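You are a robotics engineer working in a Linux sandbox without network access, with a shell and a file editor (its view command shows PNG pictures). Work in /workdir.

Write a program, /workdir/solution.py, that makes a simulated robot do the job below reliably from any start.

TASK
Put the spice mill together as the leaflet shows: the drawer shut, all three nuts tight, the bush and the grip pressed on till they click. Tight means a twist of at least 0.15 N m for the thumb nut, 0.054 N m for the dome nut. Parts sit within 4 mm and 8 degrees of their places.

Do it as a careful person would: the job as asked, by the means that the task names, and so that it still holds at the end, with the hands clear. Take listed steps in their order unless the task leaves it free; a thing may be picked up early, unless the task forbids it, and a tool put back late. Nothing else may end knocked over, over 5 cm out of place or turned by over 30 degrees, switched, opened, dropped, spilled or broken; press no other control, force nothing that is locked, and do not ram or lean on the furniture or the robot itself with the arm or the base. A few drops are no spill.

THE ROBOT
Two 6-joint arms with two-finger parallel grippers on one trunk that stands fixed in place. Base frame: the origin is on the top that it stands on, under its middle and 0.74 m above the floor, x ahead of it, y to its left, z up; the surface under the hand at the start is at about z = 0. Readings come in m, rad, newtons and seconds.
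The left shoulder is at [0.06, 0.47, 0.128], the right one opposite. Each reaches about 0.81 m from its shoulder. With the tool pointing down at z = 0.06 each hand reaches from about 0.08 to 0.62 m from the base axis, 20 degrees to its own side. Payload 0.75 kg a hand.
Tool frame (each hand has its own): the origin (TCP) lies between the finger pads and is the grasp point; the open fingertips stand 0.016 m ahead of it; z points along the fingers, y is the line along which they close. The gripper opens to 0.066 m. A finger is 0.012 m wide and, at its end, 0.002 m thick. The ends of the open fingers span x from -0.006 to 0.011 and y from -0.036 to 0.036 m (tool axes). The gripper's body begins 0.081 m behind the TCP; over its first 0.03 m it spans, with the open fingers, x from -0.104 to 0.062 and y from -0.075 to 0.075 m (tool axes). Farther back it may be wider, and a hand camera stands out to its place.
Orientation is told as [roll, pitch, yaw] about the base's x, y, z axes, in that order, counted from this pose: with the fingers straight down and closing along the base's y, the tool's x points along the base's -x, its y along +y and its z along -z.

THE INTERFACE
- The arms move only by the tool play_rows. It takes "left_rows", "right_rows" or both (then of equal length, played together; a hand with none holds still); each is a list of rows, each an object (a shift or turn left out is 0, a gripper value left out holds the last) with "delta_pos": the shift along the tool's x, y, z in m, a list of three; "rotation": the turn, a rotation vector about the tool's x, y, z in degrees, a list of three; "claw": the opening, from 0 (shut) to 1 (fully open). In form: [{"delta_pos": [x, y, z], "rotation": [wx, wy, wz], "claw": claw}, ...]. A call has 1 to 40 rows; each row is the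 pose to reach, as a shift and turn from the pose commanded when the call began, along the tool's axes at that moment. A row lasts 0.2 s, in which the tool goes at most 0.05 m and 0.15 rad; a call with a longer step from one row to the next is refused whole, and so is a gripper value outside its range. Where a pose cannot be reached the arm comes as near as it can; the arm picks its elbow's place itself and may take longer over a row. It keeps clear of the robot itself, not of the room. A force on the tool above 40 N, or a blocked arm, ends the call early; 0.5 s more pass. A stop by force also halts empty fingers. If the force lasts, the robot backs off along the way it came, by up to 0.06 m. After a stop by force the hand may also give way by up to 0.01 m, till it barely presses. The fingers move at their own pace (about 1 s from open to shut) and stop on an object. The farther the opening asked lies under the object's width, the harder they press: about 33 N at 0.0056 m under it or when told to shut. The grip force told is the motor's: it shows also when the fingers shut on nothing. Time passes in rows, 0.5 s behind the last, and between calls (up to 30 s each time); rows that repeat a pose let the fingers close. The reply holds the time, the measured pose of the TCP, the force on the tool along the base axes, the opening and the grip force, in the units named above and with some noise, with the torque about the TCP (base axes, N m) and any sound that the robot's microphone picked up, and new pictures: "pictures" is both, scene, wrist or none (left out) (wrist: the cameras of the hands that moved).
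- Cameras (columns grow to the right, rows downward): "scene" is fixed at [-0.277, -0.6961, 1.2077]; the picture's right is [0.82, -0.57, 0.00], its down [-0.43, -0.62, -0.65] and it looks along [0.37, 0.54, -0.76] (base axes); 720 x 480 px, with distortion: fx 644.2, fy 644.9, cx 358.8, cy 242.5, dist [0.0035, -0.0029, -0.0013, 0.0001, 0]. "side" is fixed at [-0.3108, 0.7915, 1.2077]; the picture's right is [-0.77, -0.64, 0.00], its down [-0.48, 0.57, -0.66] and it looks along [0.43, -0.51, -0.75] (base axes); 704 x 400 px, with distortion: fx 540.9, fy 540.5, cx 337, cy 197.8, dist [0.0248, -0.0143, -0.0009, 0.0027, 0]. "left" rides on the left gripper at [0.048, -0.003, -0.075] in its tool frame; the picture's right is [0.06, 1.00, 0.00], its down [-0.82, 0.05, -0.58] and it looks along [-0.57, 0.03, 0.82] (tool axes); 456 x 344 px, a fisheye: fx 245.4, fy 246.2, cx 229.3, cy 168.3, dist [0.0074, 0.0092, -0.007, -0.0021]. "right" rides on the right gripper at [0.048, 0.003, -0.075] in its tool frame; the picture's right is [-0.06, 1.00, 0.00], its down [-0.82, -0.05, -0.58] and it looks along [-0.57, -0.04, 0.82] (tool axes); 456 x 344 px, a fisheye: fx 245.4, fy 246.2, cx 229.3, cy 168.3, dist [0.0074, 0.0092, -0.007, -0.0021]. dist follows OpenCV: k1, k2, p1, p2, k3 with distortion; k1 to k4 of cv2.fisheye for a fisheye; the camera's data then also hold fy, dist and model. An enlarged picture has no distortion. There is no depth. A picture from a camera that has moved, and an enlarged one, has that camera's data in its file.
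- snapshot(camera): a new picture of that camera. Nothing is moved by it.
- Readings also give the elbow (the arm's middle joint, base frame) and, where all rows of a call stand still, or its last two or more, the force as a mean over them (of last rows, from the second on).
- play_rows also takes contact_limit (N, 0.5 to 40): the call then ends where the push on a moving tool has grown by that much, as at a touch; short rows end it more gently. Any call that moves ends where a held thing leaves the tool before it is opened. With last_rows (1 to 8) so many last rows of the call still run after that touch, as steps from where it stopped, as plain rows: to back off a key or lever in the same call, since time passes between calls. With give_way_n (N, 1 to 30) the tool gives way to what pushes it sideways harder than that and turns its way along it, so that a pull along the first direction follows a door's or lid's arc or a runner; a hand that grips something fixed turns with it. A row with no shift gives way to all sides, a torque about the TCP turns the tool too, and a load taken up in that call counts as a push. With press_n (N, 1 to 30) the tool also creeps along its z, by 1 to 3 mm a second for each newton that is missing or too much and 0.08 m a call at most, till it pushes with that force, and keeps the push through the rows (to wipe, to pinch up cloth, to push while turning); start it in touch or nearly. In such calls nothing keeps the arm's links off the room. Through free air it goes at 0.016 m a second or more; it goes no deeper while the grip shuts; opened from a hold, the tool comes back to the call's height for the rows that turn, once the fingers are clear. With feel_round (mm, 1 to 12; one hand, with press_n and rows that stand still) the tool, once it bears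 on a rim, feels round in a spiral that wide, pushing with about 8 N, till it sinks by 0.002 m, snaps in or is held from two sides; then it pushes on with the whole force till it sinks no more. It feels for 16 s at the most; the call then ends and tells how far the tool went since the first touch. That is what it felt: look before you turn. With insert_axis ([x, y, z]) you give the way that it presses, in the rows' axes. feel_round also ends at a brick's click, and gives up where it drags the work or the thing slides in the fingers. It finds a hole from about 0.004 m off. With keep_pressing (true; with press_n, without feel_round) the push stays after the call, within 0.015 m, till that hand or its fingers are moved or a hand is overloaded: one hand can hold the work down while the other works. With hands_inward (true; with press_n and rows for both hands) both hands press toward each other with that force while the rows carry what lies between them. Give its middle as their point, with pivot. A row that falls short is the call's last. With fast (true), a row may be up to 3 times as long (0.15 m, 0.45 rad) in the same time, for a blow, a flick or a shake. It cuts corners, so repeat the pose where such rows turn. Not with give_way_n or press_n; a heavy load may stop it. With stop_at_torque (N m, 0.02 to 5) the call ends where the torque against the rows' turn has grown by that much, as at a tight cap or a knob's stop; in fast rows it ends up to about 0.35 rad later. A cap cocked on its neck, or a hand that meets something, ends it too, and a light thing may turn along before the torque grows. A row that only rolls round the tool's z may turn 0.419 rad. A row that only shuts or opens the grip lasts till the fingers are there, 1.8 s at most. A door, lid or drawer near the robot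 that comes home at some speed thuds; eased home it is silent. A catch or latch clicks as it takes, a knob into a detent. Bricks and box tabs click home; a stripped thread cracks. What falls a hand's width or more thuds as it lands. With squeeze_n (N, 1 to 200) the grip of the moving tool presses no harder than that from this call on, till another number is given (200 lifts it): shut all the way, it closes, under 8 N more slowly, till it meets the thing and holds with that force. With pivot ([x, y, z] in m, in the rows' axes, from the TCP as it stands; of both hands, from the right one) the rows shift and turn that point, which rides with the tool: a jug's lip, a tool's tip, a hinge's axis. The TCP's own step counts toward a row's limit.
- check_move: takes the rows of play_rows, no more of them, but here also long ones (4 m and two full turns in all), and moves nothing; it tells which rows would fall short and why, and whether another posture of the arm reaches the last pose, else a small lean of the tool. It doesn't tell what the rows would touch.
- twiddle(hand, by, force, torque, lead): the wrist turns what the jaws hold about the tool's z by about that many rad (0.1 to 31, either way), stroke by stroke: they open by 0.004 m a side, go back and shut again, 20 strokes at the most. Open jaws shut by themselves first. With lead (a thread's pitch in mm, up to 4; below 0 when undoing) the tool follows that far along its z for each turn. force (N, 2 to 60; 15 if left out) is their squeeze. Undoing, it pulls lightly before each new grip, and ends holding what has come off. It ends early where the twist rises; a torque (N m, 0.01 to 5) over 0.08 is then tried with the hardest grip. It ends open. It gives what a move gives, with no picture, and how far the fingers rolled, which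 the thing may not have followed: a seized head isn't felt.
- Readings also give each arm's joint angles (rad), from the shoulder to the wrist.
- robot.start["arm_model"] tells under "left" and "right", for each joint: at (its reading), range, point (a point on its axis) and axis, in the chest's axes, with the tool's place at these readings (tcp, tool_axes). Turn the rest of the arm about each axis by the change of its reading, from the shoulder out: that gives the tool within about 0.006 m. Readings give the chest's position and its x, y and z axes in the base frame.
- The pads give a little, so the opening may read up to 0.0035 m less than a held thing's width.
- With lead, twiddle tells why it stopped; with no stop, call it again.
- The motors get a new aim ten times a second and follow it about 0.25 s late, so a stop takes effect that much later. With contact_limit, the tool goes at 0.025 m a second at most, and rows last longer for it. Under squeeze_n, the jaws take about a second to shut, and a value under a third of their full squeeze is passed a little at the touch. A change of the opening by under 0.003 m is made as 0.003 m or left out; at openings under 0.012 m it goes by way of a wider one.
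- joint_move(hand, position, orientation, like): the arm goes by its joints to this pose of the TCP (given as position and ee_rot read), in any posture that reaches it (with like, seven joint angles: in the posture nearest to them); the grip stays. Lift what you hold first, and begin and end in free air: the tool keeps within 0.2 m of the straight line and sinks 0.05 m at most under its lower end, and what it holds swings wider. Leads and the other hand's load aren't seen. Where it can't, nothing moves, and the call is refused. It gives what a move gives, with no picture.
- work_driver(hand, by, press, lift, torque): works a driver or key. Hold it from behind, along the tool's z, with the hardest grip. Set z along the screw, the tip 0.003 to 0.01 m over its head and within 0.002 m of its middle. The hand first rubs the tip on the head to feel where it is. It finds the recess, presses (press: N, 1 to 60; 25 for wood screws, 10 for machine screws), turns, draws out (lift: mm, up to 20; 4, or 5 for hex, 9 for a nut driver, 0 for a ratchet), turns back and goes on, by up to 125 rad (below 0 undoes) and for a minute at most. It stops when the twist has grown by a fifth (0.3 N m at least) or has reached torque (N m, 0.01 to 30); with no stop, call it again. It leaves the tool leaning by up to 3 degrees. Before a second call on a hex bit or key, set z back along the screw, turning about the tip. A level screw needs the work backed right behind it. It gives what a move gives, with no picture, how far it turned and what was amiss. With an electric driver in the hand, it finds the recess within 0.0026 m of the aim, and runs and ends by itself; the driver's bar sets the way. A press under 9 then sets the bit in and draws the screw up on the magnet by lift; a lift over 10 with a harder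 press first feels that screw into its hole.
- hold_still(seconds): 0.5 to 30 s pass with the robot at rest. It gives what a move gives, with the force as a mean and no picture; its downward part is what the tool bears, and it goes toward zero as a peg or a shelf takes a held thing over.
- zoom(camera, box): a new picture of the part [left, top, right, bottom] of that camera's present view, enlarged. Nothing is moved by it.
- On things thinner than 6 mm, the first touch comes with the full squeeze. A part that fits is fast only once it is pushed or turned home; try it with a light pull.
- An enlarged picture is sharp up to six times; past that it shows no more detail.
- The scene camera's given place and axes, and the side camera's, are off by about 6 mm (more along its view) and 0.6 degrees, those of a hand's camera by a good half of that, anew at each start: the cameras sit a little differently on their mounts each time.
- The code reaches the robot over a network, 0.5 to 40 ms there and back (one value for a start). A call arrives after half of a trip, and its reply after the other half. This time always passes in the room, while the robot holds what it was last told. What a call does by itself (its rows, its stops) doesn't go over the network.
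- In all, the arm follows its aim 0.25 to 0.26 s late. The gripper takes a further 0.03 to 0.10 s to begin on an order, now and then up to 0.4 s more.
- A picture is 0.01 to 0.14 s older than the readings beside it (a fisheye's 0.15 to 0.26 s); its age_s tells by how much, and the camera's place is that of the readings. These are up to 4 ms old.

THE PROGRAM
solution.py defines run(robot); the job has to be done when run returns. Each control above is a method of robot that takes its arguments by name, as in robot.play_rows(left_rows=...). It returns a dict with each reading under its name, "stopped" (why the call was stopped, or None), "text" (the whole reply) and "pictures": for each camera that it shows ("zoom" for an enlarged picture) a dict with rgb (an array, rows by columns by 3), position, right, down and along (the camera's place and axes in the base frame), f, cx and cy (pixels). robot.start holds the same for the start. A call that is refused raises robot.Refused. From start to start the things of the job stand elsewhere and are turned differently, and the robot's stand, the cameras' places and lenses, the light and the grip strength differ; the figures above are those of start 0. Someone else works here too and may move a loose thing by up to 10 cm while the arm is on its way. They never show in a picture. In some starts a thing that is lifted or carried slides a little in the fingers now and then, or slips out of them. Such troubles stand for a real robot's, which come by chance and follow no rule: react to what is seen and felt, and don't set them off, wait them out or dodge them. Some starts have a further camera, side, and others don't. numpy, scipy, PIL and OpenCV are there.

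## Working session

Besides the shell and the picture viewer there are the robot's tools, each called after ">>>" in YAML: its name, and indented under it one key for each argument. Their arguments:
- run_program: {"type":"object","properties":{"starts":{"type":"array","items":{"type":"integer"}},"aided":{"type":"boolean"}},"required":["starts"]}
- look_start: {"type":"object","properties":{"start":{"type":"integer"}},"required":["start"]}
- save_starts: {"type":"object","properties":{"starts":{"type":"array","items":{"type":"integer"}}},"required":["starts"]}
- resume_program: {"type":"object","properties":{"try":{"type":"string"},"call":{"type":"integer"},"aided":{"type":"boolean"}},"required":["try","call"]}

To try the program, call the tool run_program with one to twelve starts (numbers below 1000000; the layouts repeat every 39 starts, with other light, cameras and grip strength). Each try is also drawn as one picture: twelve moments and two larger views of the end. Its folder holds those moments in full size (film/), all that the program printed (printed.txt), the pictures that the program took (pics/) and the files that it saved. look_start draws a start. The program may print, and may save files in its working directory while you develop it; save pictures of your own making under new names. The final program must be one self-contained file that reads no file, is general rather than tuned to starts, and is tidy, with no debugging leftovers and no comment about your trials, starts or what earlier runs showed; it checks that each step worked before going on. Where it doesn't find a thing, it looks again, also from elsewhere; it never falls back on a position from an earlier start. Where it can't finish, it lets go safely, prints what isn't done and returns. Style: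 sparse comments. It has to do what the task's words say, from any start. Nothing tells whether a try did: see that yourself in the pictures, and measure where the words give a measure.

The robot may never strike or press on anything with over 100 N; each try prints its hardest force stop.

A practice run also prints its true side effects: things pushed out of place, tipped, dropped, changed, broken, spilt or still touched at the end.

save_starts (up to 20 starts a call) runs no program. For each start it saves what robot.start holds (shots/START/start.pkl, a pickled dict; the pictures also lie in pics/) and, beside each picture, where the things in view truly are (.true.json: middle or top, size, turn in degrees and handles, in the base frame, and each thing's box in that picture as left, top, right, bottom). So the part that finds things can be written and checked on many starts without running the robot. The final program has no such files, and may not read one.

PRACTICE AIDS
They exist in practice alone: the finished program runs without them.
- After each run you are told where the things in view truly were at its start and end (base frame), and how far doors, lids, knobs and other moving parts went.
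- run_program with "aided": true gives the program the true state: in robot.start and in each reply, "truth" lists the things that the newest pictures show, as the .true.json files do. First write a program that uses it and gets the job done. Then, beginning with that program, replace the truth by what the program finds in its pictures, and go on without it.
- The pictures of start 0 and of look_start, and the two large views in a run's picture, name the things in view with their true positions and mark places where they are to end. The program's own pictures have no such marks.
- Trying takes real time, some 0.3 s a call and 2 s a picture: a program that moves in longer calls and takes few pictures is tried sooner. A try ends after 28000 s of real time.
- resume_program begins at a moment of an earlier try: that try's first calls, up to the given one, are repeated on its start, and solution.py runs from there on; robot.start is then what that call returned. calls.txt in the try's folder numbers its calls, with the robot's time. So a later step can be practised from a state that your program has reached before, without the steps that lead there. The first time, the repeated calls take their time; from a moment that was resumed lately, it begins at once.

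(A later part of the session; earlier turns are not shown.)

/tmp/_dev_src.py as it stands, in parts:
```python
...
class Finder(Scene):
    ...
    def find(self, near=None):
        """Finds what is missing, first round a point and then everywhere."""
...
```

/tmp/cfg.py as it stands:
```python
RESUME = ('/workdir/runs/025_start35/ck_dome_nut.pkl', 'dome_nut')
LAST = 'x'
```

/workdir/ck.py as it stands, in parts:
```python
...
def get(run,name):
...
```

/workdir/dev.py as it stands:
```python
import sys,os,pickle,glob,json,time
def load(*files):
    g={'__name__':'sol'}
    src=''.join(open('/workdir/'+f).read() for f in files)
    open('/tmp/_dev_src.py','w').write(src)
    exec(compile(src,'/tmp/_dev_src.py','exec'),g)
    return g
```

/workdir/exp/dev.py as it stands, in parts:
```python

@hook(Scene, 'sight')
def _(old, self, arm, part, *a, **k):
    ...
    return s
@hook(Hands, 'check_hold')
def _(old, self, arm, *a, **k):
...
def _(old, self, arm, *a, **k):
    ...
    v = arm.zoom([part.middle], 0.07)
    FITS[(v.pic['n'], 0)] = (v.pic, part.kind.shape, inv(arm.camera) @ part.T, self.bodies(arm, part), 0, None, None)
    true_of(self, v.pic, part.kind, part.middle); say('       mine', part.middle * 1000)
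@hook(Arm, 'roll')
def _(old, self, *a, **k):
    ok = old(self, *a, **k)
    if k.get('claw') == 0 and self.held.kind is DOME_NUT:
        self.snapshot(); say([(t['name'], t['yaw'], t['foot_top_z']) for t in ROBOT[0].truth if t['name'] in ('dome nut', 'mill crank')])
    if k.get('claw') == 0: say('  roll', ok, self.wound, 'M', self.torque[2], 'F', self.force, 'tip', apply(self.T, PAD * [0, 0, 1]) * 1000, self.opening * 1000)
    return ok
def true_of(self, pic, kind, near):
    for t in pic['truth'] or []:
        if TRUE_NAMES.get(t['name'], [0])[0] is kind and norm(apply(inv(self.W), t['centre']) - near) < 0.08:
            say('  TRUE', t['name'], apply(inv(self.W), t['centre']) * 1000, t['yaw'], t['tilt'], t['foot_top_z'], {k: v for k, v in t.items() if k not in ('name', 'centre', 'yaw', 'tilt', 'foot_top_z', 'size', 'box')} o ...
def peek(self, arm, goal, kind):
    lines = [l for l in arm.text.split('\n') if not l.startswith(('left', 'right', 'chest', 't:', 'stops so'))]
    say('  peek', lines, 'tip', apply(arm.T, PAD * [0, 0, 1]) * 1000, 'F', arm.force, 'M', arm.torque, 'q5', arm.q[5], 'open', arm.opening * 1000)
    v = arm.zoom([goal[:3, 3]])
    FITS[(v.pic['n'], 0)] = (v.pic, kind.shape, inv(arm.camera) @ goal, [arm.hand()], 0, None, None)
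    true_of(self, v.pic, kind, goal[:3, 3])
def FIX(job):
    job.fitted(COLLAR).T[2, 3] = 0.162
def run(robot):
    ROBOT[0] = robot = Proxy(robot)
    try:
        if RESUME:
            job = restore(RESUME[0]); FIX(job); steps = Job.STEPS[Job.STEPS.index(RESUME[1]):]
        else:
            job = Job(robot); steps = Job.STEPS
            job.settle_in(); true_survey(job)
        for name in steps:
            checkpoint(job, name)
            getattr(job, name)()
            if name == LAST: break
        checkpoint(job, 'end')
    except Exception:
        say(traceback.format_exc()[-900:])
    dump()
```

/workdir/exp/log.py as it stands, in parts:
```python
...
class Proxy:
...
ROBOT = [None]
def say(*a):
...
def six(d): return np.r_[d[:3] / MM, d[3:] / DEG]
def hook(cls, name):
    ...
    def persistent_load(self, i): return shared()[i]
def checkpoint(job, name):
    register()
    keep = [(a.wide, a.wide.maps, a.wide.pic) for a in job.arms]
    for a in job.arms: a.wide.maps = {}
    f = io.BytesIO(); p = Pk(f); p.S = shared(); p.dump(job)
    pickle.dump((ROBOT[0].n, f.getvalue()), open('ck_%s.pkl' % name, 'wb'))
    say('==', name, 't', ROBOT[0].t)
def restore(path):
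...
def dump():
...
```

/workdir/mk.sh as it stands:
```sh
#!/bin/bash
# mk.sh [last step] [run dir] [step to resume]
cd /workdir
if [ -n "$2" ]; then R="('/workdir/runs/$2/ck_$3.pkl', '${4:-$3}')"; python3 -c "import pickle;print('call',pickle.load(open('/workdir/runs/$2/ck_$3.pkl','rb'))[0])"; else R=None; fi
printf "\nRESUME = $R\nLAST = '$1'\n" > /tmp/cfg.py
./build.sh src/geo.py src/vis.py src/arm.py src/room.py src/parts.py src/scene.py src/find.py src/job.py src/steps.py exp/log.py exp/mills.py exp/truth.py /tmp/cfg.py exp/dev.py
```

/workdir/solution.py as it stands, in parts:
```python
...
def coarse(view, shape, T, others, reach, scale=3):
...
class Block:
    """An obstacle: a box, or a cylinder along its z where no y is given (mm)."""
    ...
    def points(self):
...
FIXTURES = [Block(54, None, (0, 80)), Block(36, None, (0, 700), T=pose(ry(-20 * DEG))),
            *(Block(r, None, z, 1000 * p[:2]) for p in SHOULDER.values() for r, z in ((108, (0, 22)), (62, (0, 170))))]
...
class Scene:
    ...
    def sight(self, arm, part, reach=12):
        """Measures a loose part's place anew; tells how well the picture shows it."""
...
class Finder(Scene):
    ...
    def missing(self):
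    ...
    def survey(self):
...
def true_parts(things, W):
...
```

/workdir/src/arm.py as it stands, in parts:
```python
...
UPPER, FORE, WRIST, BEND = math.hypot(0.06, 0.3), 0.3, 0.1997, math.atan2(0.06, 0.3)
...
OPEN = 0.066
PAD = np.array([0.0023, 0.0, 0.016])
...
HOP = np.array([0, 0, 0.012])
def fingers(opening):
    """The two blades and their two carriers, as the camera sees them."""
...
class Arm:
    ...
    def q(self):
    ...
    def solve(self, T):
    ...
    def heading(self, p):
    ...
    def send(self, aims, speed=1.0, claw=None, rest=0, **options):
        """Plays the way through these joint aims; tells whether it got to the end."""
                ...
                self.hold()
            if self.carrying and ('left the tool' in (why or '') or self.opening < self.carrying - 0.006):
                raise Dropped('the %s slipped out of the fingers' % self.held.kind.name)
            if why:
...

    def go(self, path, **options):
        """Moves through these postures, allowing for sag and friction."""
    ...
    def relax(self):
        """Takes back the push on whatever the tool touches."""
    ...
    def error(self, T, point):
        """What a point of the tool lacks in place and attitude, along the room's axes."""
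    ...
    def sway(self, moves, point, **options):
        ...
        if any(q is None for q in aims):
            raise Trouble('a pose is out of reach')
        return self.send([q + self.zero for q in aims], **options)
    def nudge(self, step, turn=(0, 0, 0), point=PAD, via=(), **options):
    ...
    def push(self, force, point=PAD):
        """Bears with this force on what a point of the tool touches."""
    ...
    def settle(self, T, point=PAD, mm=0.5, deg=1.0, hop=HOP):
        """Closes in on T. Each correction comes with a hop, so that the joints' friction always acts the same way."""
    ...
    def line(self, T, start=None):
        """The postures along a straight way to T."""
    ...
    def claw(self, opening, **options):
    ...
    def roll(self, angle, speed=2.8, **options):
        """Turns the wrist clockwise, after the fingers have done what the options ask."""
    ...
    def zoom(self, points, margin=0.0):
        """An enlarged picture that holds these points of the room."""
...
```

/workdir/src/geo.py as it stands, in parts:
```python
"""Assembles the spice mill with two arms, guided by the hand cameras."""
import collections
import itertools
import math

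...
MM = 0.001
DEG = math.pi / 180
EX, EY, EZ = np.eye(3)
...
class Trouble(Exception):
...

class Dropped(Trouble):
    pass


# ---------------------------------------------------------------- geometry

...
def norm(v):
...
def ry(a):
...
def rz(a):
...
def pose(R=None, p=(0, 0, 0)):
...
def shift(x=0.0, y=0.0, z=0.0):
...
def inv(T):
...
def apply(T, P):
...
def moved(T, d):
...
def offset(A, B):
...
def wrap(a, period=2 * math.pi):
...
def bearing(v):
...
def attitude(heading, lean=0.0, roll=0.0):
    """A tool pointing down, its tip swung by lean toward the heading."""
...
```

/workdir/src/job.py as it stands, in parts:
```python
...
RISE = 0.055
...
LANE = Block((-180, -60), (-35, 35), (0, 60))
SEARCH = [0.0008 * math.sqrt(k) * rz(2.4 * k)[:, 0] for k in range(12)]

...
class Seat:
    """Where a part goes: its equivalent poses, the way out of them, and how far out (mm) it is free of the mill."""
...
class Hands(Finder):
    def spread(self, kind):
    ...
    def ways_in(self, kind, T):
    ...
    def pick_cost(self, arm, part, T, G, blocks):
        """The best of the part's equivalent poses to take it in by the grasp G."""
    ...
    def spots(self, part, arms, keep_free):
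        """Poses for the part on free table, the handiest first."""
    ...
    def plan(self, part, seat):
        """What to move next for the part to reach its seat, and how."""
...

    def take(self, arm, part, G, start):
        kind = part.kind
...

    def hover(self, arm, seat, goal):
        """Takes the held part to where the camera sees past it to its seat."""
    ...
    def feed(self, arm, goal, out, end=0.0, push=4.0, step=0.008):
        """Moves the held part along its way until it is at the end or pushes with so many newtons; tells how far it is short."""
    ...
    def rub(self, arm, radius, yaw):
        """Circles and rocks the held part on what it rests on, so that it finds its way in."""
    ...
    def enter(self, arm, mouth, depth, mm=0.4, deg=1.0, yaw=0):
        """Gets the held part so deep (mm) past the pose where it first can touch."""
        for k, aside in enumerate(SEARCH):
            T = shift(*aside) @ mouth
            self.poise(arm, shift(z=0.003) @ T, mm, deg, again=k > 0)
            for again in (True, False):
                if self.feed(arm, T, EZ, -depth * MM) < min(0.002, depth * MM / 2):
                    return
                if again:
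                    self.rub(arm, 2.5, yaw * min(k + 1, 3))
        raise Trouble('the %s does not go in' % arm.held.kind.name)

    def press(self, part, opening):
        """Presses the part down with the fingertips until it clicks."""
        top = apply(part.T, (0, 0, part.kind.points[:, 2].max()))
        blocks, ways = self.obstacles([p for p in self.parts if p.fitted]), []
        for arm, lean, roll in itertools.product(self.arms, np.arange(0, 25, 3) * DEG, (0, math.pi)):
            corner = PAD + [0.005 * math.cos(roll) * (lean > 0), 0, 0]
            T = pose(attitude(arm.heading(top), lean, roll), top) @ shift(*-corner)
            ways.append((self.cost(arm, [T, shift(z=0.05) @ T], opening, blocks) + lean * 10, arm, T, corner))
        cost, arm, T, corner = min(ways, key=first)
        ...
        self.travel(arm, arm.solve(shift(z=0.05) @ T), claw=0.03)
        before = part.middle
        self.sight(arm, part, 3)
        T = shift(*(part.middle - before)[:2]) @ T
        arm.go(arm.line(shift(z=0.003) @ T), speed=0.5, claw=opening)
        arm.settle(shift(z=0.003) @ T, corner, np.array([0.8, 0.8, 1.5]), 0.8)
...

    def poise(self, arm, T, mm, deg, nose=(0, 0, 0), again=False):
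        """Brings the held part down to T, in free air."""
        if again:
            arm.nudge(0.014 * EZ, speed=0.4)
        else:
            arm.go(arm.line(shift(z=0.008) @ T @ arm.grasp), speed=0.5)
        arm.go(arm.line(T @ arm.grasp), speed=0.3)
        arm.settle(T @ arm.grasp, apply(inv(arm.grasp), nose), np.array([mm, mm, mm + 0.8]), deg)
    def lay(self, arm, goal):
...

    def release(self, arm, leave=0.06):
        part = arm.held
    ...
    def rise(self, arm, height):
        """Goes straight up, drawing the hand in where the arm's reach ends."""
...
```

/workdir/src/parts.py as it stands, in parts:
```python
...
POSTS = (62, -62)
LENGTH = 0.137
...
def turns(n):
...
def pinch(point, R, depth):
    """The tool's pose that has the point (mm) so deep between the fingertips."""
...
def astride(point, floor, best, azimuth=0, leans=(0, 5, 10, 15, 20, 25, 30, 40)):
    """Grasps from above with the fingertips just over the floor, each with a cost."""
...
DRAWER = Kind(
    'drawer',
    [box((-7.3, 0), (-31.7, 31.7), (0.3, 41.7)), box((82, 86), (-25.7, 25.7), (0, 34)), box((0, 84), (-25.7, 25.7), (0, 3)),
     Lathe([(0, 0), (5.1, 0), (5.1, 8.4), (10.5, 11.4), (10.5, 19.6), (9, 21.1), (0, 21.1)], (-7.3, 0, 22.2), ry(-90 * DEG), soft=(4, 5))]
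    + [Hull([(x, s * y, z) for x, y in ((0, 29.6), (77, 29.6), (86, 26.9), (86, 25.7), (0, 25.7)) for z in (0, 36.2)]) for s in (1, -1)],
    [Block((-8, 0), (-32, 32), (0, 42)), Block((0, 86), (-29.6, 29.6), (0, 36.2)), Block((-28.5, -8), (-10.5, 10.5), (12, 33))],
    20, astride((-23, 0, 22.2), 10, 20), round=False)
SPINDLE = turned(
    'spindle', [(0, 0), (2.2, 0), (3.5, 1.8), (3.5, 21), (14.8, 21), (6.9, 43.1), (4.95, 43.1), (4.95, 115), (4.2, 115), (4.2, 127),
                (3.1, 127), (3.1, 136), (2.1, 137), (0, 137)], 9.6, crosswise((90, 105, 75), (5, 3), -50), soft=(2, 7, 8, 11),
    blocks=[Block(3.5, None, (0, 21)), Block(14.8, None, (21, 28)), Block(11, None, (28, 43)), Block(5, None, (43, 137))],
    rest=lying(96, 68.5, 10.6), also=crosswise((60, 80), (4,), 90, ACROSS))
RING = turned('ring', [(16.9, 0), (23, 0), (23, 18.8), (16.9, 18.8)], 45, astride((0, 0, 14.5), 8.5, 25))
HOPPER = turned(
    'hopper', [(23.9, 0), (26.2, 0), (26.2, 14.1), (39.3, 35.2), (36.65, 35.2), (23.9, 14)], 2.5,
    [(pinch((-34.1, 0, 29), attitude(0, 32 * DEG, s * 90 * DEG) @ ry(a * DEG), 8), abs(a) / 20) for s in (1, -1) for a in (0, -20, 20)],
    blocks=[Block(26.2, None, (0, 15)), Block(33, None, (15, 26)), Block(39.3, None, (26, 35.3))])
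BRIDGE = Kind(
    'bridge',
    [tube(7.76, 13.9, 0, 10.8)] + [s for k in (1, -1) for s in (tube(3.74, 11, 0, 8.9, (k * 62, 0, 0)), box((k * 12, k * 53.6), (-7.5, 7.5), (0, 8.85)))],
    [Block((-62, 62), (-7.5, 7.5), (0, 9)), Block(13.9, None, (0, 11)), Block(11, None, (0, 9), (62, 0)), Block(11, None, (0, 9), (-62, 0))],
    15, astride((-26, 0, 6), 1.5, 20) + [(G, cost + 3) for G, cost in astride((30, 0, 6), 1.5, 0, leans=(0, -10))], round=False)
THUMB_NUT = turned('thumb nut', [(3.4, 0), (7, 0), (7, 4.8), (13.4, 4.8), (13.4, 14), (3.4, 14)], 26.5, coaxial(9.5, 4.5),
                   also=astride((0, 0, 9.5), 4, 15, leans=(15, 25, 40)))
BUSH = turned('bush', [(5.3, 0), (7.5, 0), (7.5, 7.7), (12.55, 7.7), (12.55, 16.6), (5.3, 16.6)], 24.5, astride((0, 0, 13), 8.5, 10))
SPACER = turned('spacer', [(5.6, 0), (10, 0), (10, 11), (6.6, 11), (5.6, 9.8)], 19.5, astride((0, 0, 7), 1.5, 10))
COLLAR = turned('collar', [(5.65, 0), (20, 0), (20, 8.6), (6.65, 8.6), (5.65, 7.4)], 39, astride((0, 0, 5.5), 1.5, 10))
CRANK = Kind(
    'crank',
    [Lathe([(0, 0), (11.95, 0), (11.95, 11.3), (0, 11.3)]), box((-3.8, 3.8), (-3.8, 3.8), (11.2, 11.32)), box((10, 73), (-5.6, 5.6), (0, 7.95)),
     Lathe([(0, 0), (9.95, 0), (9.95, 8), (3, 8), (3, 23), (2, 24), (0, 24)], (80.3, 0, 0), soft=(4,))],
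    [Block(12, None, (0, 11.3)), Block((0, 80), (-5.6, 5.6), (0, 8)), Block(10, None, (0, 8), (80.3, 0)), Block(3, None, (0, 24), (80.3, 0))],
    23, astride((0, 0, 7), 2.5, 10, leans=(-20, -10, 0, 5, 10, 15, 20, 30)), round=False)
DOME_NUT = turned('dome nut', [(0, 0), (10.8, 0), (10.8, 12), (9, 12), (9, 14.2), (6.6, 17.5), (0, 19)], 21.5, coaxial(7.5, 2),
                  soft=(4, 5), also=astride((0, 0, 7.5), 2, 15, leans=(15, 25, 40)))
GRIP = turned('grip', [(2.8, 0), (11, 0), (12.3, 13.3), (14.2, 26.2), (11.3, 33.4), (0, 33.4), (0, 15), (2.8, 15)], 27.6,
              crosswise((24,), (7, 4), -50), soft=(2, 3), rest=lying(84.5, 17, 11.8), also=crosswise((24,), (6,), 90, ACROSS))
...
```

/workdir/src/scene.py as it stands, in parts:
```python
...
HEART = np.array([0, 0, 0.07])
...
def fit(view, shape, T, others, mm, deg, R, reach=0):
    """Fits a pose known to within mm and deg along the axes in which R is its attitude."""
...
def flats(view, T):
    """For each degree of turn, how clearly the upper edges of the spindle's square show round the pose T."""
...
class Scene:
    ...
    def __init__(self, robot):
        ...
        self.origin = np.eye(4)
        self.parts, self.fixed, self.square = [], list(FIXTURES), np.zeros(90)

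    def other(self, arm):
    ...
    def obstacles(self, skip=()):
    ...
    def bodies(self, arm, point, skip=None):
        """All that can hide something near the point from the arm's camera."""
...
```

```bash
cd /workdir && python3 - <<'E'
p='src/arm.py'; s=open(p).read()
s=s.replace("self.opening < self.carrying - 0.006):\n","self.opening < 0.3 * self.carrying):\n                self.carrying = None\n")
open(p,'w').write(s)
p='src/parts.py'; s=open(p).read()
s=s.replace("astride((-23, 0, 22.2), 10, 20), round=False)","astride((-23, 0, 22.2), 10, 10, leans=range(-15, 41, 5)), round=False)")
open(p,'w').write(s)

p='src/job.py'; s=open(p).read()
a=s.index("    def take(self, arm, part, G, start):"); b=s.index("    def hover(self")
s=s[:a]+'''    def pinch(self, arm, part, G):
        """Comes down on the part and shuts the fingers; tells whether they hold it."""
        kind, T = part.kind, part.T @ G
        hop = -0.012 * T[:3, 2] if kind is HOPPER else HOP
        near = T @ shift(z=-0.022) if kind is HOPPER else shift(z=min(0.03, kind.points[:, 2].max() + 0.003)) @ T
        arm.go(arm.line(near), claw=self.spread(kind))
        arm.settle(near, PAD, np.array([1.5, 1.5, 3]), 1.5, hop)
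        arm.nudge(arm.error(T, PAD)[0] * 0.9, speed=0.5)
        arm.settle(T, PAD, 0.7, 0.8, hop)
        arm.claw(0, squeeze_n=200)
        if arm.opening < 0.0008 or abs(arm.opening - kind.width + 0.001) > 0.003:
            arm.claw(self.spread(kind))
            arm.go(arm.line(near), speed=0.5)
            self.rise(arm, RISE)
            return False
        arm.held, arm.grasp, arm.carrying = part, inv(part.T) @ arm.T, arm.opening
        arm.grasp = arm.grasp @ shift(y=(inv(arm.grasp) @ G)[1, 3])
        return True

    def take(self, arm, part, G, start):
        kind = part.kind
        self.park(self.other(arm))
        part.T = start
        self.travel(arm, arm.solve(self.ways_in(kind, start @ G)[-1]), claw=OPEN)
        if not self.sight(arm, part):
            self.lose(part, part.middle)
            raise Trouble('the %s is not where it lay' % kind.name)
        part.T = part.T @ min(turns(360 if kind.round else 2 if kind is BRIDGE else 1), key=lambda t: -np.trace(inv(start) @ part.T @ t))
        if norm(part.middle - apply(start, kind.middle)) > 0.007 or norm(offset(start, part.T)[3:]) > 10 * DEG:
            raise Trouble('the %s has moved' % kind.name)
        if not self.pinch(arm, part, G):
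            raise Trouble('the fingers missed the %s' % kind.name)
        arm.go(arm.line(shift(z=RISE) @ arm.T), speed=0.5)

    def lose(self, part, near):
        self.parts.remove(part)
        self.lost_near = near

    def check_hold(self, arm):
        """Measures how the part sits in the fingers."""
        part, C = arm.held, inv(arm.camera)
        kind, T, axes = part.kind, C @ self.place(part), inv(arm.grasp)[:3, :3]
        view, others = arm.zoom(apply(self.place(part), kind.points), 0.008), self.bodies(arm, arm.T[:3, 3], part)
        near = [T @ pose(rz(a * DEG)) for a in ((0, -3, 3, -7, 7) if kind is CRANK else (0,))]
        T, _, score = max((fit(view, kind.shape, T, others, (1, 0.5, 0.4), (1, 3, 1), axes) for T in near), key=lambda f: f[2])
        pads = inv(arm.mount) @ shift(*PAD - 0.004 * EZ)
        slid = [moved(pads, np.r_[x * MM, 0, z * MM, 0, a * DEG, 0]) @ inv(pads) @ T
                for x in (-3, 0, 3) for z in (0, 2, 4, 7) for a in (-18, -12, -6, 0, 6, 12, 18)]
        slid.sort(key=lambda T: -coarse(view, kind.shape, T, others, 3)[1])
        U, _, other = max((fit(view, kind.shape, T, others, (1.5, 0.5, 1.5), (1, 4, 1), axes) for T in slid[:3]), key=lambda f: f[2])
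        say('  hold?', score, other, six(offset(pads, U @ inv(T) @ pads)))
        if other > 1.2 * score + 0.02:
            T, score = U, other
        if kind.round:
            T = T @ pose(rz(-offset(inv(arm.grasp @ arm.mount), T)[5]))
        arm.grasp = inv(arm.mount @ T)
        return score

'''+s[b:]
s=s.replace('''            T = shift(*aside) @ mouth
            self.poise(arm, shift(z=0.003) @ T, mm, deg, again=k > 0)
''','''            T = shift(*aside) @ mouth
            if k:
                arm.nudge(0.014 * EZ, speed=0.4, rest=2)
                self.check_hold(arm)
            self.poise(arm, shift(z=0.003) @ T, mm, deg)
''')
s=s.replace('''        raise Trouble('the %s does not go in' % arm.held.kind.name)
''','''        raise Trouble('the %s does not go in' % arm.held.kind.name)

    def home(self, arm, goal, beyond=0.001):
        """Lowers the held part into its seat."""
        for _ in range(3):
            if self.feed(arm, goal, EZ, -beyond) - beyond < 0.002:
                return
            self.rub(arm, 1.5, 0)
        raise Trouble('the %s does not go home' % arm.held.kind.name)
''')
s=s.replace("SEARCH = [0.0008 * math.sqrt(k) * rz(2.4 * k)[:, 0] for k in range(12)]","SEARCH = [0.001 * math.sqrt(k) * rz(2.4 * k)[:, 0] for k in range(6)]")
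s=s.replace('''        before = part.middle
        self.sight(arm, part, 3)
        T = shift(*(part.middle - before)[:2]) @ T
''','''        seen = fit(arm.zoom([top], 0.03), part.kind.shape, inv(arm.camera) @ part.T, self.bodies(arm, top, part),
                   (play, play, 1), (1, 1, 1), np.eye(3), play)[0]
        say('  top', (apply(arm.camera @ seen, part.kind.middle) - part.middle) * 1000)
        T = shift(*(apply(arm.camera @ seen, part.kind.middle) - part.middle)[:2]) @ T
''').replace("def press(self, part, opening):","def press(self, part, opening, play):")
s=s.replace('''    def poise(self, arm, T, mm, deg, nose=(0, 0, 0), again=False):
        """Brings the held part down to T, in free air."""
        if again:
            arm.nudge(0.014 * EZ, speed=0.4)
        else:
            arm.go(arm.line(shift(z=0.008) @ T @ arm.grasp), speed=0.5)
''','''    def poise(self, arm, T, mm, deg, nose=(0, 0, 0)):
        """Brings the held part down to T, in free air."""
        arm.go(arm.line(shift(z=0.008) @ T @ arm.grasp), speed=0.5)
''')
s=s.replace('''    def release(self, arm, leave=0.06):''','''    def put_down(self, arm):
        part, blocks = arm.held, self.obstacles([arm.held])
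        for spot in itertools.islice(self.spots(part, [arm], []), 400):
            cost, goal = self.pick_cost(arm, part, spot, arm.grasp, blocks)
            if cost < 5:
                return self.lay(arm, goal)
        raise Trouble('no place to put the %s down' % part.kind.name)

    def recover(self):
        """Frees both hands and finds what has gone astray."""
        for arm in self.arms:
            with contextlib.suppress(Trouble):
                arm.relax()
                if arm.held and not arm.carrying:
                    arm.claw(self.spread(arm.held.kind))
                if norm(arm.T[:2, 3]) < 0.13:
                    self.rise(arm, max(0.27 - arm.T[2, 3], 0.01))
                if arm.carrying:
                    self.put_down(arm)
            if arm.held and not arm.carrying:
                if not arm.held.fitted:
                    self.lose(arm.held, arm.T[:3, 3])
                arm.held = None
        self.find(self.lost_near)

    def release(self, arm, leave=0.06):''')
open(p,'w').write(s)
p='src/geo.py'; s=open(p).read()
s=s.replace("import collections\n","import collections\nimport contextlib\n").replace("\n\nclass Dropped(Trouble):\n    pass\n","")
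open(p,'w').write(s)
p='src/arm.py'; s=open(p).read()
s=s.replace("raise Dropped(","raise Trouble(")
open(p,'w').write(s)
p='src/scene.py'; s=open(p).read()
s=s.replace("        self.parts, self.fixed, self.square = [], list(FIXTURES), np.zeros(90)\n","        self.parts, self.fixed, self.square, self.lost_near = [], list(FIXTURES), np.zeros(90), None\n")
open(p,'w').write(s)
E
cat > src/steps.py <<'E'


# ---------------------------------------------------------------- the job

STROKE = 2.5
AXIS = PAD * EZ
SWEEP = [Block(45, None, (185, 280)), Block(122, None, (275, 350)), Block(60, None, (350, 450))]
SHUT = shift(-0.05, 0, 0.012)


def upright(z, y=0.0):
    return [shift(0, y * MM, z * MM) @ t for t in turns(24)]


def lifted(T, mm):
    return shift(z=mm * MM) @ T


def at(T, p):
    return pose(T[:3, :3], p)


class Job(Hands):
    def loose(self, kind):
        return [p for p in self.parts if p.kind is kind and not p.fitted]

    def fitted(self, kind):
        return next(p for p in self.parts if p.kind is kind and p.fitted)

    @property
    def tip(self):
        return apply(self.fitted(SPINDLE).T, (0, 0, LENGTH))

    def bring(self, kind, seat):
        part = min(self.loose(kind), key=lambda p: norm(p.middle - 5 * seat.poses[0][:3, 3]))
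        for _ in range(12):
            thing, way, final = self.plan(part, seat)
            self.take(way.arm, thing, way.grasp, way.start)
            if final:
                self.hover(way.arm, seat, way.goal)
                return way.arm, way.goal
            self.lay(way.arm, way.goal)
        raise Trouble('no way to take the %s to its place' % kind.name)

    def leave(self, arm, goal, height=0.06):
        part = arm.held
        part.fitted = True
        self.release(arm, height)
        part.T = goal

    def over_spindle(self, arm, goal, play, depth, mm):
        self.sight_spindle(arm, self.fitted(SPINDLE), play)
        self.enter(arm, at(goal, self.tip), depth, mm, 2.0)

    def drawer(self):
        """Slides the drawer more than half in, its nose dipping to the floor of the slot."""
        arm, goal = self.bring(DRAWER, Seat([shift(-0.033) @ SHUT], 61, -EX))
        for y, z, dip in ((0, 1.3, 1.2), (0, 1.3, 2.5), (2, 1.3, 1.5), (-2, 1.3, 1.5), (0, 3, 1.5)):
            lane = shift(0, y * MM, z * MM) @ goal @ pose(ry(dip * DEG))
            outside = shift(-0.061, 0, 0.002) @ lane
            self.poise(arm, outside, 0.7, 0.7, (0.086, 0, 0))
            self.feed(arm, shift(-0.061) @ lane, EZ, 0, 2)
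            if self.feed(arm, lane, -EX, push=6) < 0.004:
                return self.leave(arm, at(goal, [self.place(arm.held)[0, 3], *goal[1:3, 3]]))
            arm.go(arm.line(outside @ arm.grasp), speed=0.4, rest=2)
            self.check_hold(arm)
        arm.go(arm.line(shift(-0.005, 0, 0.02) @ arm.T), speed=0.4)
        raise Trouble('the drawer does not go in')

    def shut_drawer(self):
        drawer = self.fitted(DRAWER)
        blocks = self.obstacles([drawer])
        ways = [(self.cost(arm, [T @ G for S in (drawer.T, SHUT) for T in (S, lifted(S, 55))], 0.032, blocks) + extra, arm, G)
                for arm in self.arms for G, extra in DRAWER.grasps]
        cost, arm, G = min(ways, key=first)
        if cost == math.inf:
            raise Trouble('no way to shut the drawer')
        self.park(self.other(arm))
        self.travel(arm, arm.solve(lifted(drawer.T, 55) @ G), claw=OPEN)
        drawer.T = shift(self.sight_drawer(arm)) @ SHUT
        if not self.pinch(arm, drawer, G):
            raise Trouble('the fingers missed the knob')
        self.feed(arm, SHUT, -EX, -0.004, 12, 0.012)
        self.leave(arm, shift(self.place(drawer)[0, 3] - SHUT[0, 3]) @ SHUT, 0.07)
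        arm.claw(OPEN)
        if self.sight_drawer(arm) < -0.002:
            raise Trouble('the drawer is not shut')

    def sight_drawer(self, arm):
        """How far the drawer is from shut."""
        drawer = self.fitted(DRAWER)
        front, C = [DRAWER.shape[0], DRAWER.shape[3]], inv(arm.camera)
        view, others = arm.zoom(apply(drawer.T, [(-0.028, -0.03, 0), (0, 0.03, 0.04)]), 0.01), self.bodies(arm, HEART, drawer)
        T, _, score = max((fit(view, front, C @ shift(x * MM) @ drawer.T, others, (3, 1, 0.5), (0.5, 0.5, 1), np.eye(3)) for x in (-6, -3, 0, 3)),
                          key=lambda f: f[2])
        say('  drawer', score, six(offset(drawer.T, arm.camera @ T)), ((arm.camera @ T)[0, 3] - SHUT[0, 3]) * 1000)
        return (arm.camera @ T)[0, 3] - SHUT[0, 3]

    def spindle(self):
        arm, goal = self.bring(SPINDLE, Seat(upright(56), 40))
        goal = self.sight_frame(arm, HEART) @ goal
        arm.go(arm.line(lifted(goal, 45) @ arm.grasp), speed=0.5)
        self.enter(arm, lifted(goal, 17), 8)
        self.home(arm, goal, 0.002)
        self.leave(arm, goal)

    def ring(self):
        arm, goal = self.bring(RING, Seat(upright(88), 105))
        goal = self.sight_frame(arm, HEART) @ goal
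        self.over_spindle(arm, goal, 20, 12, 2)
        self.enter(arm, lifted(goal, 6.5), 4)
        self.home(arm, goal, 0.002)
        self.leave(arm, goal, 0.12)

    def hopper(self):
        arm, goal = self.bring(HOPPER, Seat(upright(94.5), 99))
        goal = self.sight_frame(arm, HEART) @ goal
        self.over_spindle(arm, goal, 20, 12, 3)
        self.enter(arm, lifted(goal, 12.3), 6)
        self.home(arm, goal, 0.002)
        self.leave(arm, goal)

    def bridge(self):
        arm, goal = self.bring(BRIDGE, Seat([shift(z=0.1323) @ pose(rz(a * DEG)) for a in (90, -90)], 61))
        goal = self.sight_frame(arm, (0, 0, 0.12)) @ goal
        self.over_spindle(arm, goal, 20, 12, 1)
        self.enter(arm, lifted(goal, 19.1), 7, 0.4, np.array([1, 1, 0.4]))
        self.home(arm, goal, 0.002)
        self.fitted(SPINDLE).T = shift(z=0.056)
        self.leave(arm, goal, 0.075)

    def start_nut(self, arm, goal, height):
        """Sets the held nut on its thread with the wrist wound back, gives it a first turn and tries it with a light pull."""
        turned = (goal @ pose(rz((arm.wound + STROKE) * k / 4)) for k in (4, 3, 2, 1))
        goal = next((T for T in turned for q in [arm.solve(lifted(T, height + 20) @ arm.grasp)] if q is not None and q[2] > BEND + 0.25), goal)
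        arm.go(arm.line(lifted(goal, height + 15) @ arm.grasp), speed=1.0)
        self.poise(arm, lifted(goal, height + 3), 0.4, 0.7)
        self.feed(arm, goal, EZ, 0, 3, 0.004)
        arm.roll(STROKE - arm.wound, squeeze_n=10, stop_at_torque=0.1)
        arm.send([arm.aim], squeeze_n=200, rest=2)
        low = arm.T[2, 3]
        arm.push(14 * EZ, AXIS)
        say('  pull', (arm.T[2, 3] - low) * 1000, arm.force, (self.place(arm.held)[2, 3] - goal[2, 3]) * 1000)
        if arm.T[2, 3] - low > 0.003:
            raise Trouble('the %s has not caught its thread' % arm.held.kind.name)
        arm.relax()
        arm.held.T, arm.held.fitted = goal, True
        self.nut = arm, arm.held
        arm.held = None
        arm.claw(self.nut[1].kind.width + 0.008)

    def screw(self, floor, squeeze, twist):
        """Runs the newest nut down and tightens it, the fingertips staying so high (mm) over its seat."""
        arm, nut = self.nut
        wide, total = nut.kind.width + 0.008, 0.0
        for k in range(16):
            tips = apply(nut.T, (0, 0, (floor + max(0, 4 - 0.8 * k)) * MM))
            leaning = (pose(attitude(arm.heading(tips), lean * DEG), tips) @ shift(*-AXIS) for lean in range(15))
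            T = next(T for T in leaning for q in [arm.solve(T)] if q is not None and q[2] > BEND + 0.32)
            if norm(arm.error(T, AXIS)[0]) > 0.02:
                self.travel(arm, next(q for a in range(15) for q in [arm.solve(shift(*tips + 0.03 * EZ) @ pose(attitude(arm.heading(tips), a * DEG)) @ shift(*-AXIS))]
                                      if q is not None and q[2] > BEND + 0.3), claw=wide)
                arm.go(arm.line(T), speed=0.4)
            arm.roll(-STROKE - arm.wound, claw=wide)
            T = T @ pose(rz(arm.wound))
            if norm(arm.error(T, AXIS)[0]) > 0.0016:
                arm.settle(T, AXIS, 0.8, 1.5, 0.008 * EZ)
            going = arm.roll(STROKE - arm.wound, 2.8 if k < 4 else 1.4, claw=0, squeeze_n=10, stop_at_torque=0.08)
            total += arm.wound + STROKE
            if not going:
                arm.roll(-arm.wound, claw=wide)
                arm.settle(T @ pose(rz(arm.wound + STROKE)), AXIS, 1.2, 2, 0.008 * EZ)
                if not arm.roll(1.0, 0.35, claw=0, squeeze_n=squeeze, stop_at_torque=twist):
                    say('  tight after', total / 2 / math.pi, arm.stopped)
                    return
        raise Trouble('the %s does not get tight' % nut.kind.name)

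    def let_go(self):
        arm, nut = self.nut
        arm.relax()
        arm.claw(nut.kind.width + 0.008)
        self.rise(arm, 0.06)

    def thumb_nut(self):
        y = min(POSTS, key=lambda y: sum(p.T[1, 3] * y > 0 for p in self.parts if p.kind is THUMB_NUT and p.fitted))
        arm, goal = self.bring(THUMB_NUT, Seat(upright(140.4, y), 12))
        self.start_nut(arm, self.sight_frame(arm, goal[:3, 3]) @ goal, 11)

    def tighten_thumb_nut(self):
        self.screw(4.6, 30, 0.25)
        self.let_go()

    def bush(self):
        arm, goal = self.bring(BUSH, Seat(upright(135), 59))
        goal = self.sight_frame(arm, (0, 0, 0.12)) @ goal
        self.over_spindle(arm, goal, 8, 26, 0.4)
        self.enter(arm, lifted(goal, 7.2), 4)
        self.home(arm, goal, 0.0005)
        self.fitted(SPINDLE).T = shift(z=0.056)
        self.leave(arm, goal)

    def press_bush(self):
        if not self.press(self.fitted(BUSH), 0.016, 1):
            raise Trouble('the bush does not click')

    def on_spindle(self, arm, goal):
        """Centres the goal on the spindle as the camera sees it, and notes how the square is turned."""
        spindle = self.fitted(SPINDLE)
        spindle.T = shift(z=0.056)
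        view = self.sight_spindle(arm, spindle, 3)
        self.square = self.square + flats(view, inv(arm.camera) @ shift(*apply(spindle.T, (0, 0, 0.127))))
        return at(goal, [*self.tip[:2], goal[2, 3]])

    def washer(self, kind, z):
        arm, goal = self.bring(kind, Seat(upright(z), 194 - z))
        goal = self.on_spindle(arm, goal)
        self.enter(arm, lifted(goal, 193 - z), 16, 0.4, 2.0)
        self.home(arm, goal, 0)
        self.leave(arm, goal)

    def spacer(self):
        self.washer(SPACER, 151)

    def collar(self):
        self.washer(COLLAR, 162)

    def crank(self):
        arm, goal = self.bring(CRANK, Seat([pose(rz(self.square.argmax() * DEG), (0, 0, 0.171)) @ t for t in turns(4)], 23))
        goal = self.on_spindle(arm, goal)
        goal = goal @ pose(rz(wrap(self.square.argmax() * DEG - bearing(goal[:3, 0]), math.pi / 2)))
        self.enter(arm, lifted(goal, 22), 15, 0.4, 1.0, 10)
        self.home(arm, goal, 0)
        self.leave(arm, at(pose(rz(bearing(self.place(arm.held)[:3, 0]))), goal[:3, 3]))

    def bar_crank(self, helper):
        """Puts the helper's shut fingers in the crank's way; tells the bearing at which the crank comes to rest."""
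        crank, blocks, stops = bearing(self.fitted(CRANK).T[:3, 0]), self.blocks(helper) + SWEEP, []
        for swing, skew, lean in itertools.product(range(-75, 76, 15), (0, -25, 25), (60, 70, 80)):
            a = helper.heading(HEART) + math.pi + swing * DEG
            if abs(wrap(a - crank)) > 30 * DEG:
                T = pinch(rz(a) @ [80, 0, 0] + [0, 0, 172], attitude(a + math.pi + skew * DEG, lean * DEG), 10)
                stops.append((self.cost(helper, [T, T @ shift(z=-0.04)], 0, blocks) + abs(skew) / 25, a, T))
        cost, a, T = min(stops, key=first)
        if cost == math.inf:
            raise Trouble('no way to hold the crank')
        self.travel(helper, helper.solve(T @ shift(z=-0.04)), claw=0)
        helper.go(helper.line(T), speed=0.5)
        helper.settle(T, PAD, 2, 3)
        return a + 10 * DEG

    def wind(self, arm, angle):
        """Turns the spindle clockwise by the dome nut."""
        while angle > 2 * DEG:
            arm.roll(-STROKE - arm.wound, claw=DOME_NUT.width + 0.008)
            start = arm.wound
            arm.roll(min(angle, 2 * STROKE), 1.0, claw=0, squeeze_n=10, rest=1)
            angle -= arm.wound - start

    def dome_nut(self):
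        arm, goal = self.bring(DOME_NUT, Seat(upright(183), 10))
        goal = self.on_spindle(arm, goal)
        self.rest = self.bar_crank(self.other(arm))
        self.start_nut(arm, goal, 10)

    def tighten_dome_nut(self):
        arm, crank = self.nut[0], self.fitted(CRANK)
        helper = self.other(arm)
        if norm(helper.T[:2, 3]) > 0.12:
            self.rest = self.bar_crank(helper)
        self.screw(2, 12, 0.1)
        crank.T = at(pose(rz(self.rest)), crank.T[:3, 3])
        helper.go(helper.line(helper.T @ shift(z=-0.04)), speed=0.5)
        self.park(helper)
        self.wind(arm, (self.rest + math.pi / 2) % (2 * math.pi))
        crank.T = at(pose(rz(-math.pi / 2)), crank.T[:3, 3])
        self.let_go()

    def sight_pin(self, arm):
        crank = self.fitted(CRANK)
        view = arm.zoom(apply(crank.T, crank.kind.points), 0.01)
        C, others = inv(arm.camera), self.bodies(arm, HEART, crank)
        guesses = sorted((crank.T @ pose(rz(a * DEG)) for a in range(-12, 13, 3)), key=lambda T: -coarse(view, CRANK.shape, C @ T, others, 6)[1])
        T, _, score = max((fit(view, CRANK.shape, C @ T, others, (1, 1, 0.5), (0.5, 0.5, 5), T[:3, :3]) for T in guesses[:2]), key=lambda f: f[2])
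        say('  pin', score, six(offset(crank.T, arm.camera @ T)))
        crank.T = arm.camera @ T
        return apply(crank.T, (0.0803, 0, 0.008))

    def grip(self):
        arm, goal = self.bring(GRIP, Seat(upright(180, -80.3), 16))
        goal = at(goal, self.sight_pin(arm))
        self.enter(arm, lifted(goal, 16), 8, 0.4, 1.5)
        self.home(arm, lifted(goal, 1), 0)
        self.leave(arm, self.place(arm.held))

    def press_grip(self):
        if not self.press(self.fitted(GRIP), 0, 5):
            raise Trouble('the grip does not click')

    STEPS = ['drawer', 'shut_drawer', 'spindle', 'ring', 'hopper', 'bridge', 'thumb_nut', 'tighten_thumb_nut', 'thumb_nut', 'tighten_thumb_nut',
             'bush', 'press_bush', 'spacer', 'collar', 'crank', 'dome_nut', 'tighten_dome_nut', 'grip', 'press_grip']

    def attempt(self, step):
        for left in range(6, -1, -1):
            try:
                return step()
            except Trouble as trouble:
                say('TROUBLE', trouble)
                if not left:
                    raise
                self.recover()
E
python3 - <<'E'
p='/workdir/exp/dev.py'; s=open(p).read()
a=s.index("@hook(Scene, 'sight')"); b=s.index("@hook(Hands, 'check_hold')")
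s=s[:a]+'''@hook(Finder, 'identify')
def _(old, self, arm, P, least):
    p = old(self, arm, P, least)
    say('  blob', P.mean(0)[:2] * 1000, *([p.kind.name, p.middle * 1000] if p else []))
    return p
@hook(Finder, 'look')
def _(old, self, arm, least):
    old(self, arm, least); say('  look', arm.side, [k.name[:3] for k in self.missing()])
'''+s[b:]
s=s.replace("self.bodies(arm, part), 0, None, None)","self.bodies(arm, part.middle, part), 0, None, None)")
a=s.index("@hook(Arm, 'roll')"); b=s.index("def true_of")
s=s[:a]+'''@hook(Arm, 'roll')
def _(old, self, *a, **k):
    ok = old(self, *a, **k)
    if 'squeeze_n' in k: say('  roll', ok, self.wound, 'M', self.torque[2], 'F', self.force, 'tip', apply(self.T, PAD * [0, 0, 1]) * 1000, self.opening * 1000)
    return ok
@hook(Job, 'let_go')
def _(old, self):
    old(self); peek(self, self.nut[0], self.nut[1].T, self.nut[1].kind)
@hook(Hands, 'press')
def _(old, self, part, *a):
    ok = old(self, part, *a); peek(self, min(self.arms, key=lambda a: norm(a.T[:2, 3])), part.T, part.kind); return ok
@hook(Arm, 'take')
def _(old, self, reply):
    old(self, reply)
    if getattr(self, 'carrying', None) and reply[self.side + '_gripper_force'] < 8: say('  SLACK', reply[self.side + '_gripper_force'], self.opening * 1000, self.T[:3, 3] * 1000)
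'''+s[b:]
s=s.replace("""    lines = [l for l in arm.text.split('\\n') if not l.startswith(('left', 'right', 'chest', 't:', 'stops so'))]
    say('  peek', lines, 'tip', apply(arm.T, PAD * [0, 0, 1]) * 1000, 'F', arm.force, 'M', arm.torque, 'q5', arm.q[5], 'open', arm.opening * 1000)
""","")
a=s.index("def FIX")
s=s[:a]+'''def run(robot):
    ROBOT[0] = robot = Proxy(robot)
    try:
        if RESUME:
            job = restore(RESUME[0]); begin = int(RESUME[1])
        else:
            job = Job(robot); begin = 0
            job.settle_in()
            m = inv(job.origin)[:3, 3]; job.W = shift(round((m[0] - 0.035) / 0.05) * 0.05 + 0.035, round(m[1] / 0.05) * 0.05)
            say('mill', job.W[:2, 3], six(offset(job.W, inv(job.origin))), [max(a.misfits) for a in job.arms])
            job.survey()
            for p in true_parts(robot.start.get('truth') or [], job.W):
                d = min([norm(p.middle - q.middle) for q in job.parts if q.kind is p.kind] or [1])
                if d > 0.006: say('MISPLACED', p.kind.name, d)
        for i, name in list(enumerate(Job.STEPS))[begin:]:
            checkpoint(job, '%d' % i, name)
            job.attempt(getattr(job, name))
            if name == LAST: break
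        for arm in job.arms: job.park(arm)
        checkpoint(job, 'end', 'DONE')
    except Exception:
        say('FAILED', traceback.format_exc()[-700:])
    dump()
'''
open(p,'w').write(s)
p='/workdir/exp/log.py'; s=open(p).read()
s=s.replace("def checkpoint(job, name):","def checkpoint(job, name, title=''):").replace("say('==', name, 't', ROBOT[0].t)","say('==', name, title, 't', ROBOT[0].t)")
s=s.replace("""    keep = [(a.wide, a.wide.maps, a.wide.pic) for a in job.arms]
    for a in job.arms: a.wide.maps = {}
""","""    for a in job.arms: a.wide.maps = {}; a.wide.smooth = a.wide.log = None
""")
open(p,'w').write(s)
E
./mk.sh x; python3 -m pyflakes solution.py 2>/dev/null | head; sed -n 15,17p t25.py
```

```text
    rng=np.random.default_rng(s+seed*100)
    job.anchor(inv(W))
    for a in job.arms: a.base=inv(W)@shift(*rng.normal(0,0.005,2))
```

```bash
cd /workdir && ls && wc -l src/*.py exp/dev.py && cat mk.sh
```

```text
__pycache__
build.sh
ck.py
cr.py
data.py
dev.py
exp
mk.sh
mk2.sh
mont.py
mv.py
old
ov.py
pics
plot.py
runs
shots
solution.py
src
start0
t10.py
t11.py
t12.py
t16.py
t17.py
t18.py
t19.py
t20.py
t21.py
t22.py
t23.py
t24.py
t25.py
t26.py
t27.py
t28.py
t29.py
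t30.py
t31.py
t32.py
t33.py
t34.py
t35.py
t36.py
t9.py
v
   301 src/arm.py
   285 src/find.py
   103 src/geo.py
   339 src/job.py
   116 src/parts.py
   137 src/room.py
   188 src/scene.py
   310 src/steps.py
   261 src/vis.py
    88 exp/dev.py
  2128 total
#!/bin/bash
# mk.sh [last step] [run dir] [step to resume]
cd /workdir
if [ -n "$2" ]; then R="('/workdir/runs/$2/ck_$3.pkl', '${4:-$3}')"; python3 -c "import pickle;print('call',pickle.load(open('/workdir/runs/$2/ck_$3.pkl','rb'))[0])"; else R=None; fi
printf "\nRESUME = $R\nLAST = '$1'\n" > /tmp/cfg.py
./build.sh src/geo.py src/vis.py src/arm.py src/room.py src/parts.py src/scene.py src/find.py src/job.py src/steps.py exp/log.py exp/mills.py exp/truth.py /tmp/cfg.py exp/dev.py
```

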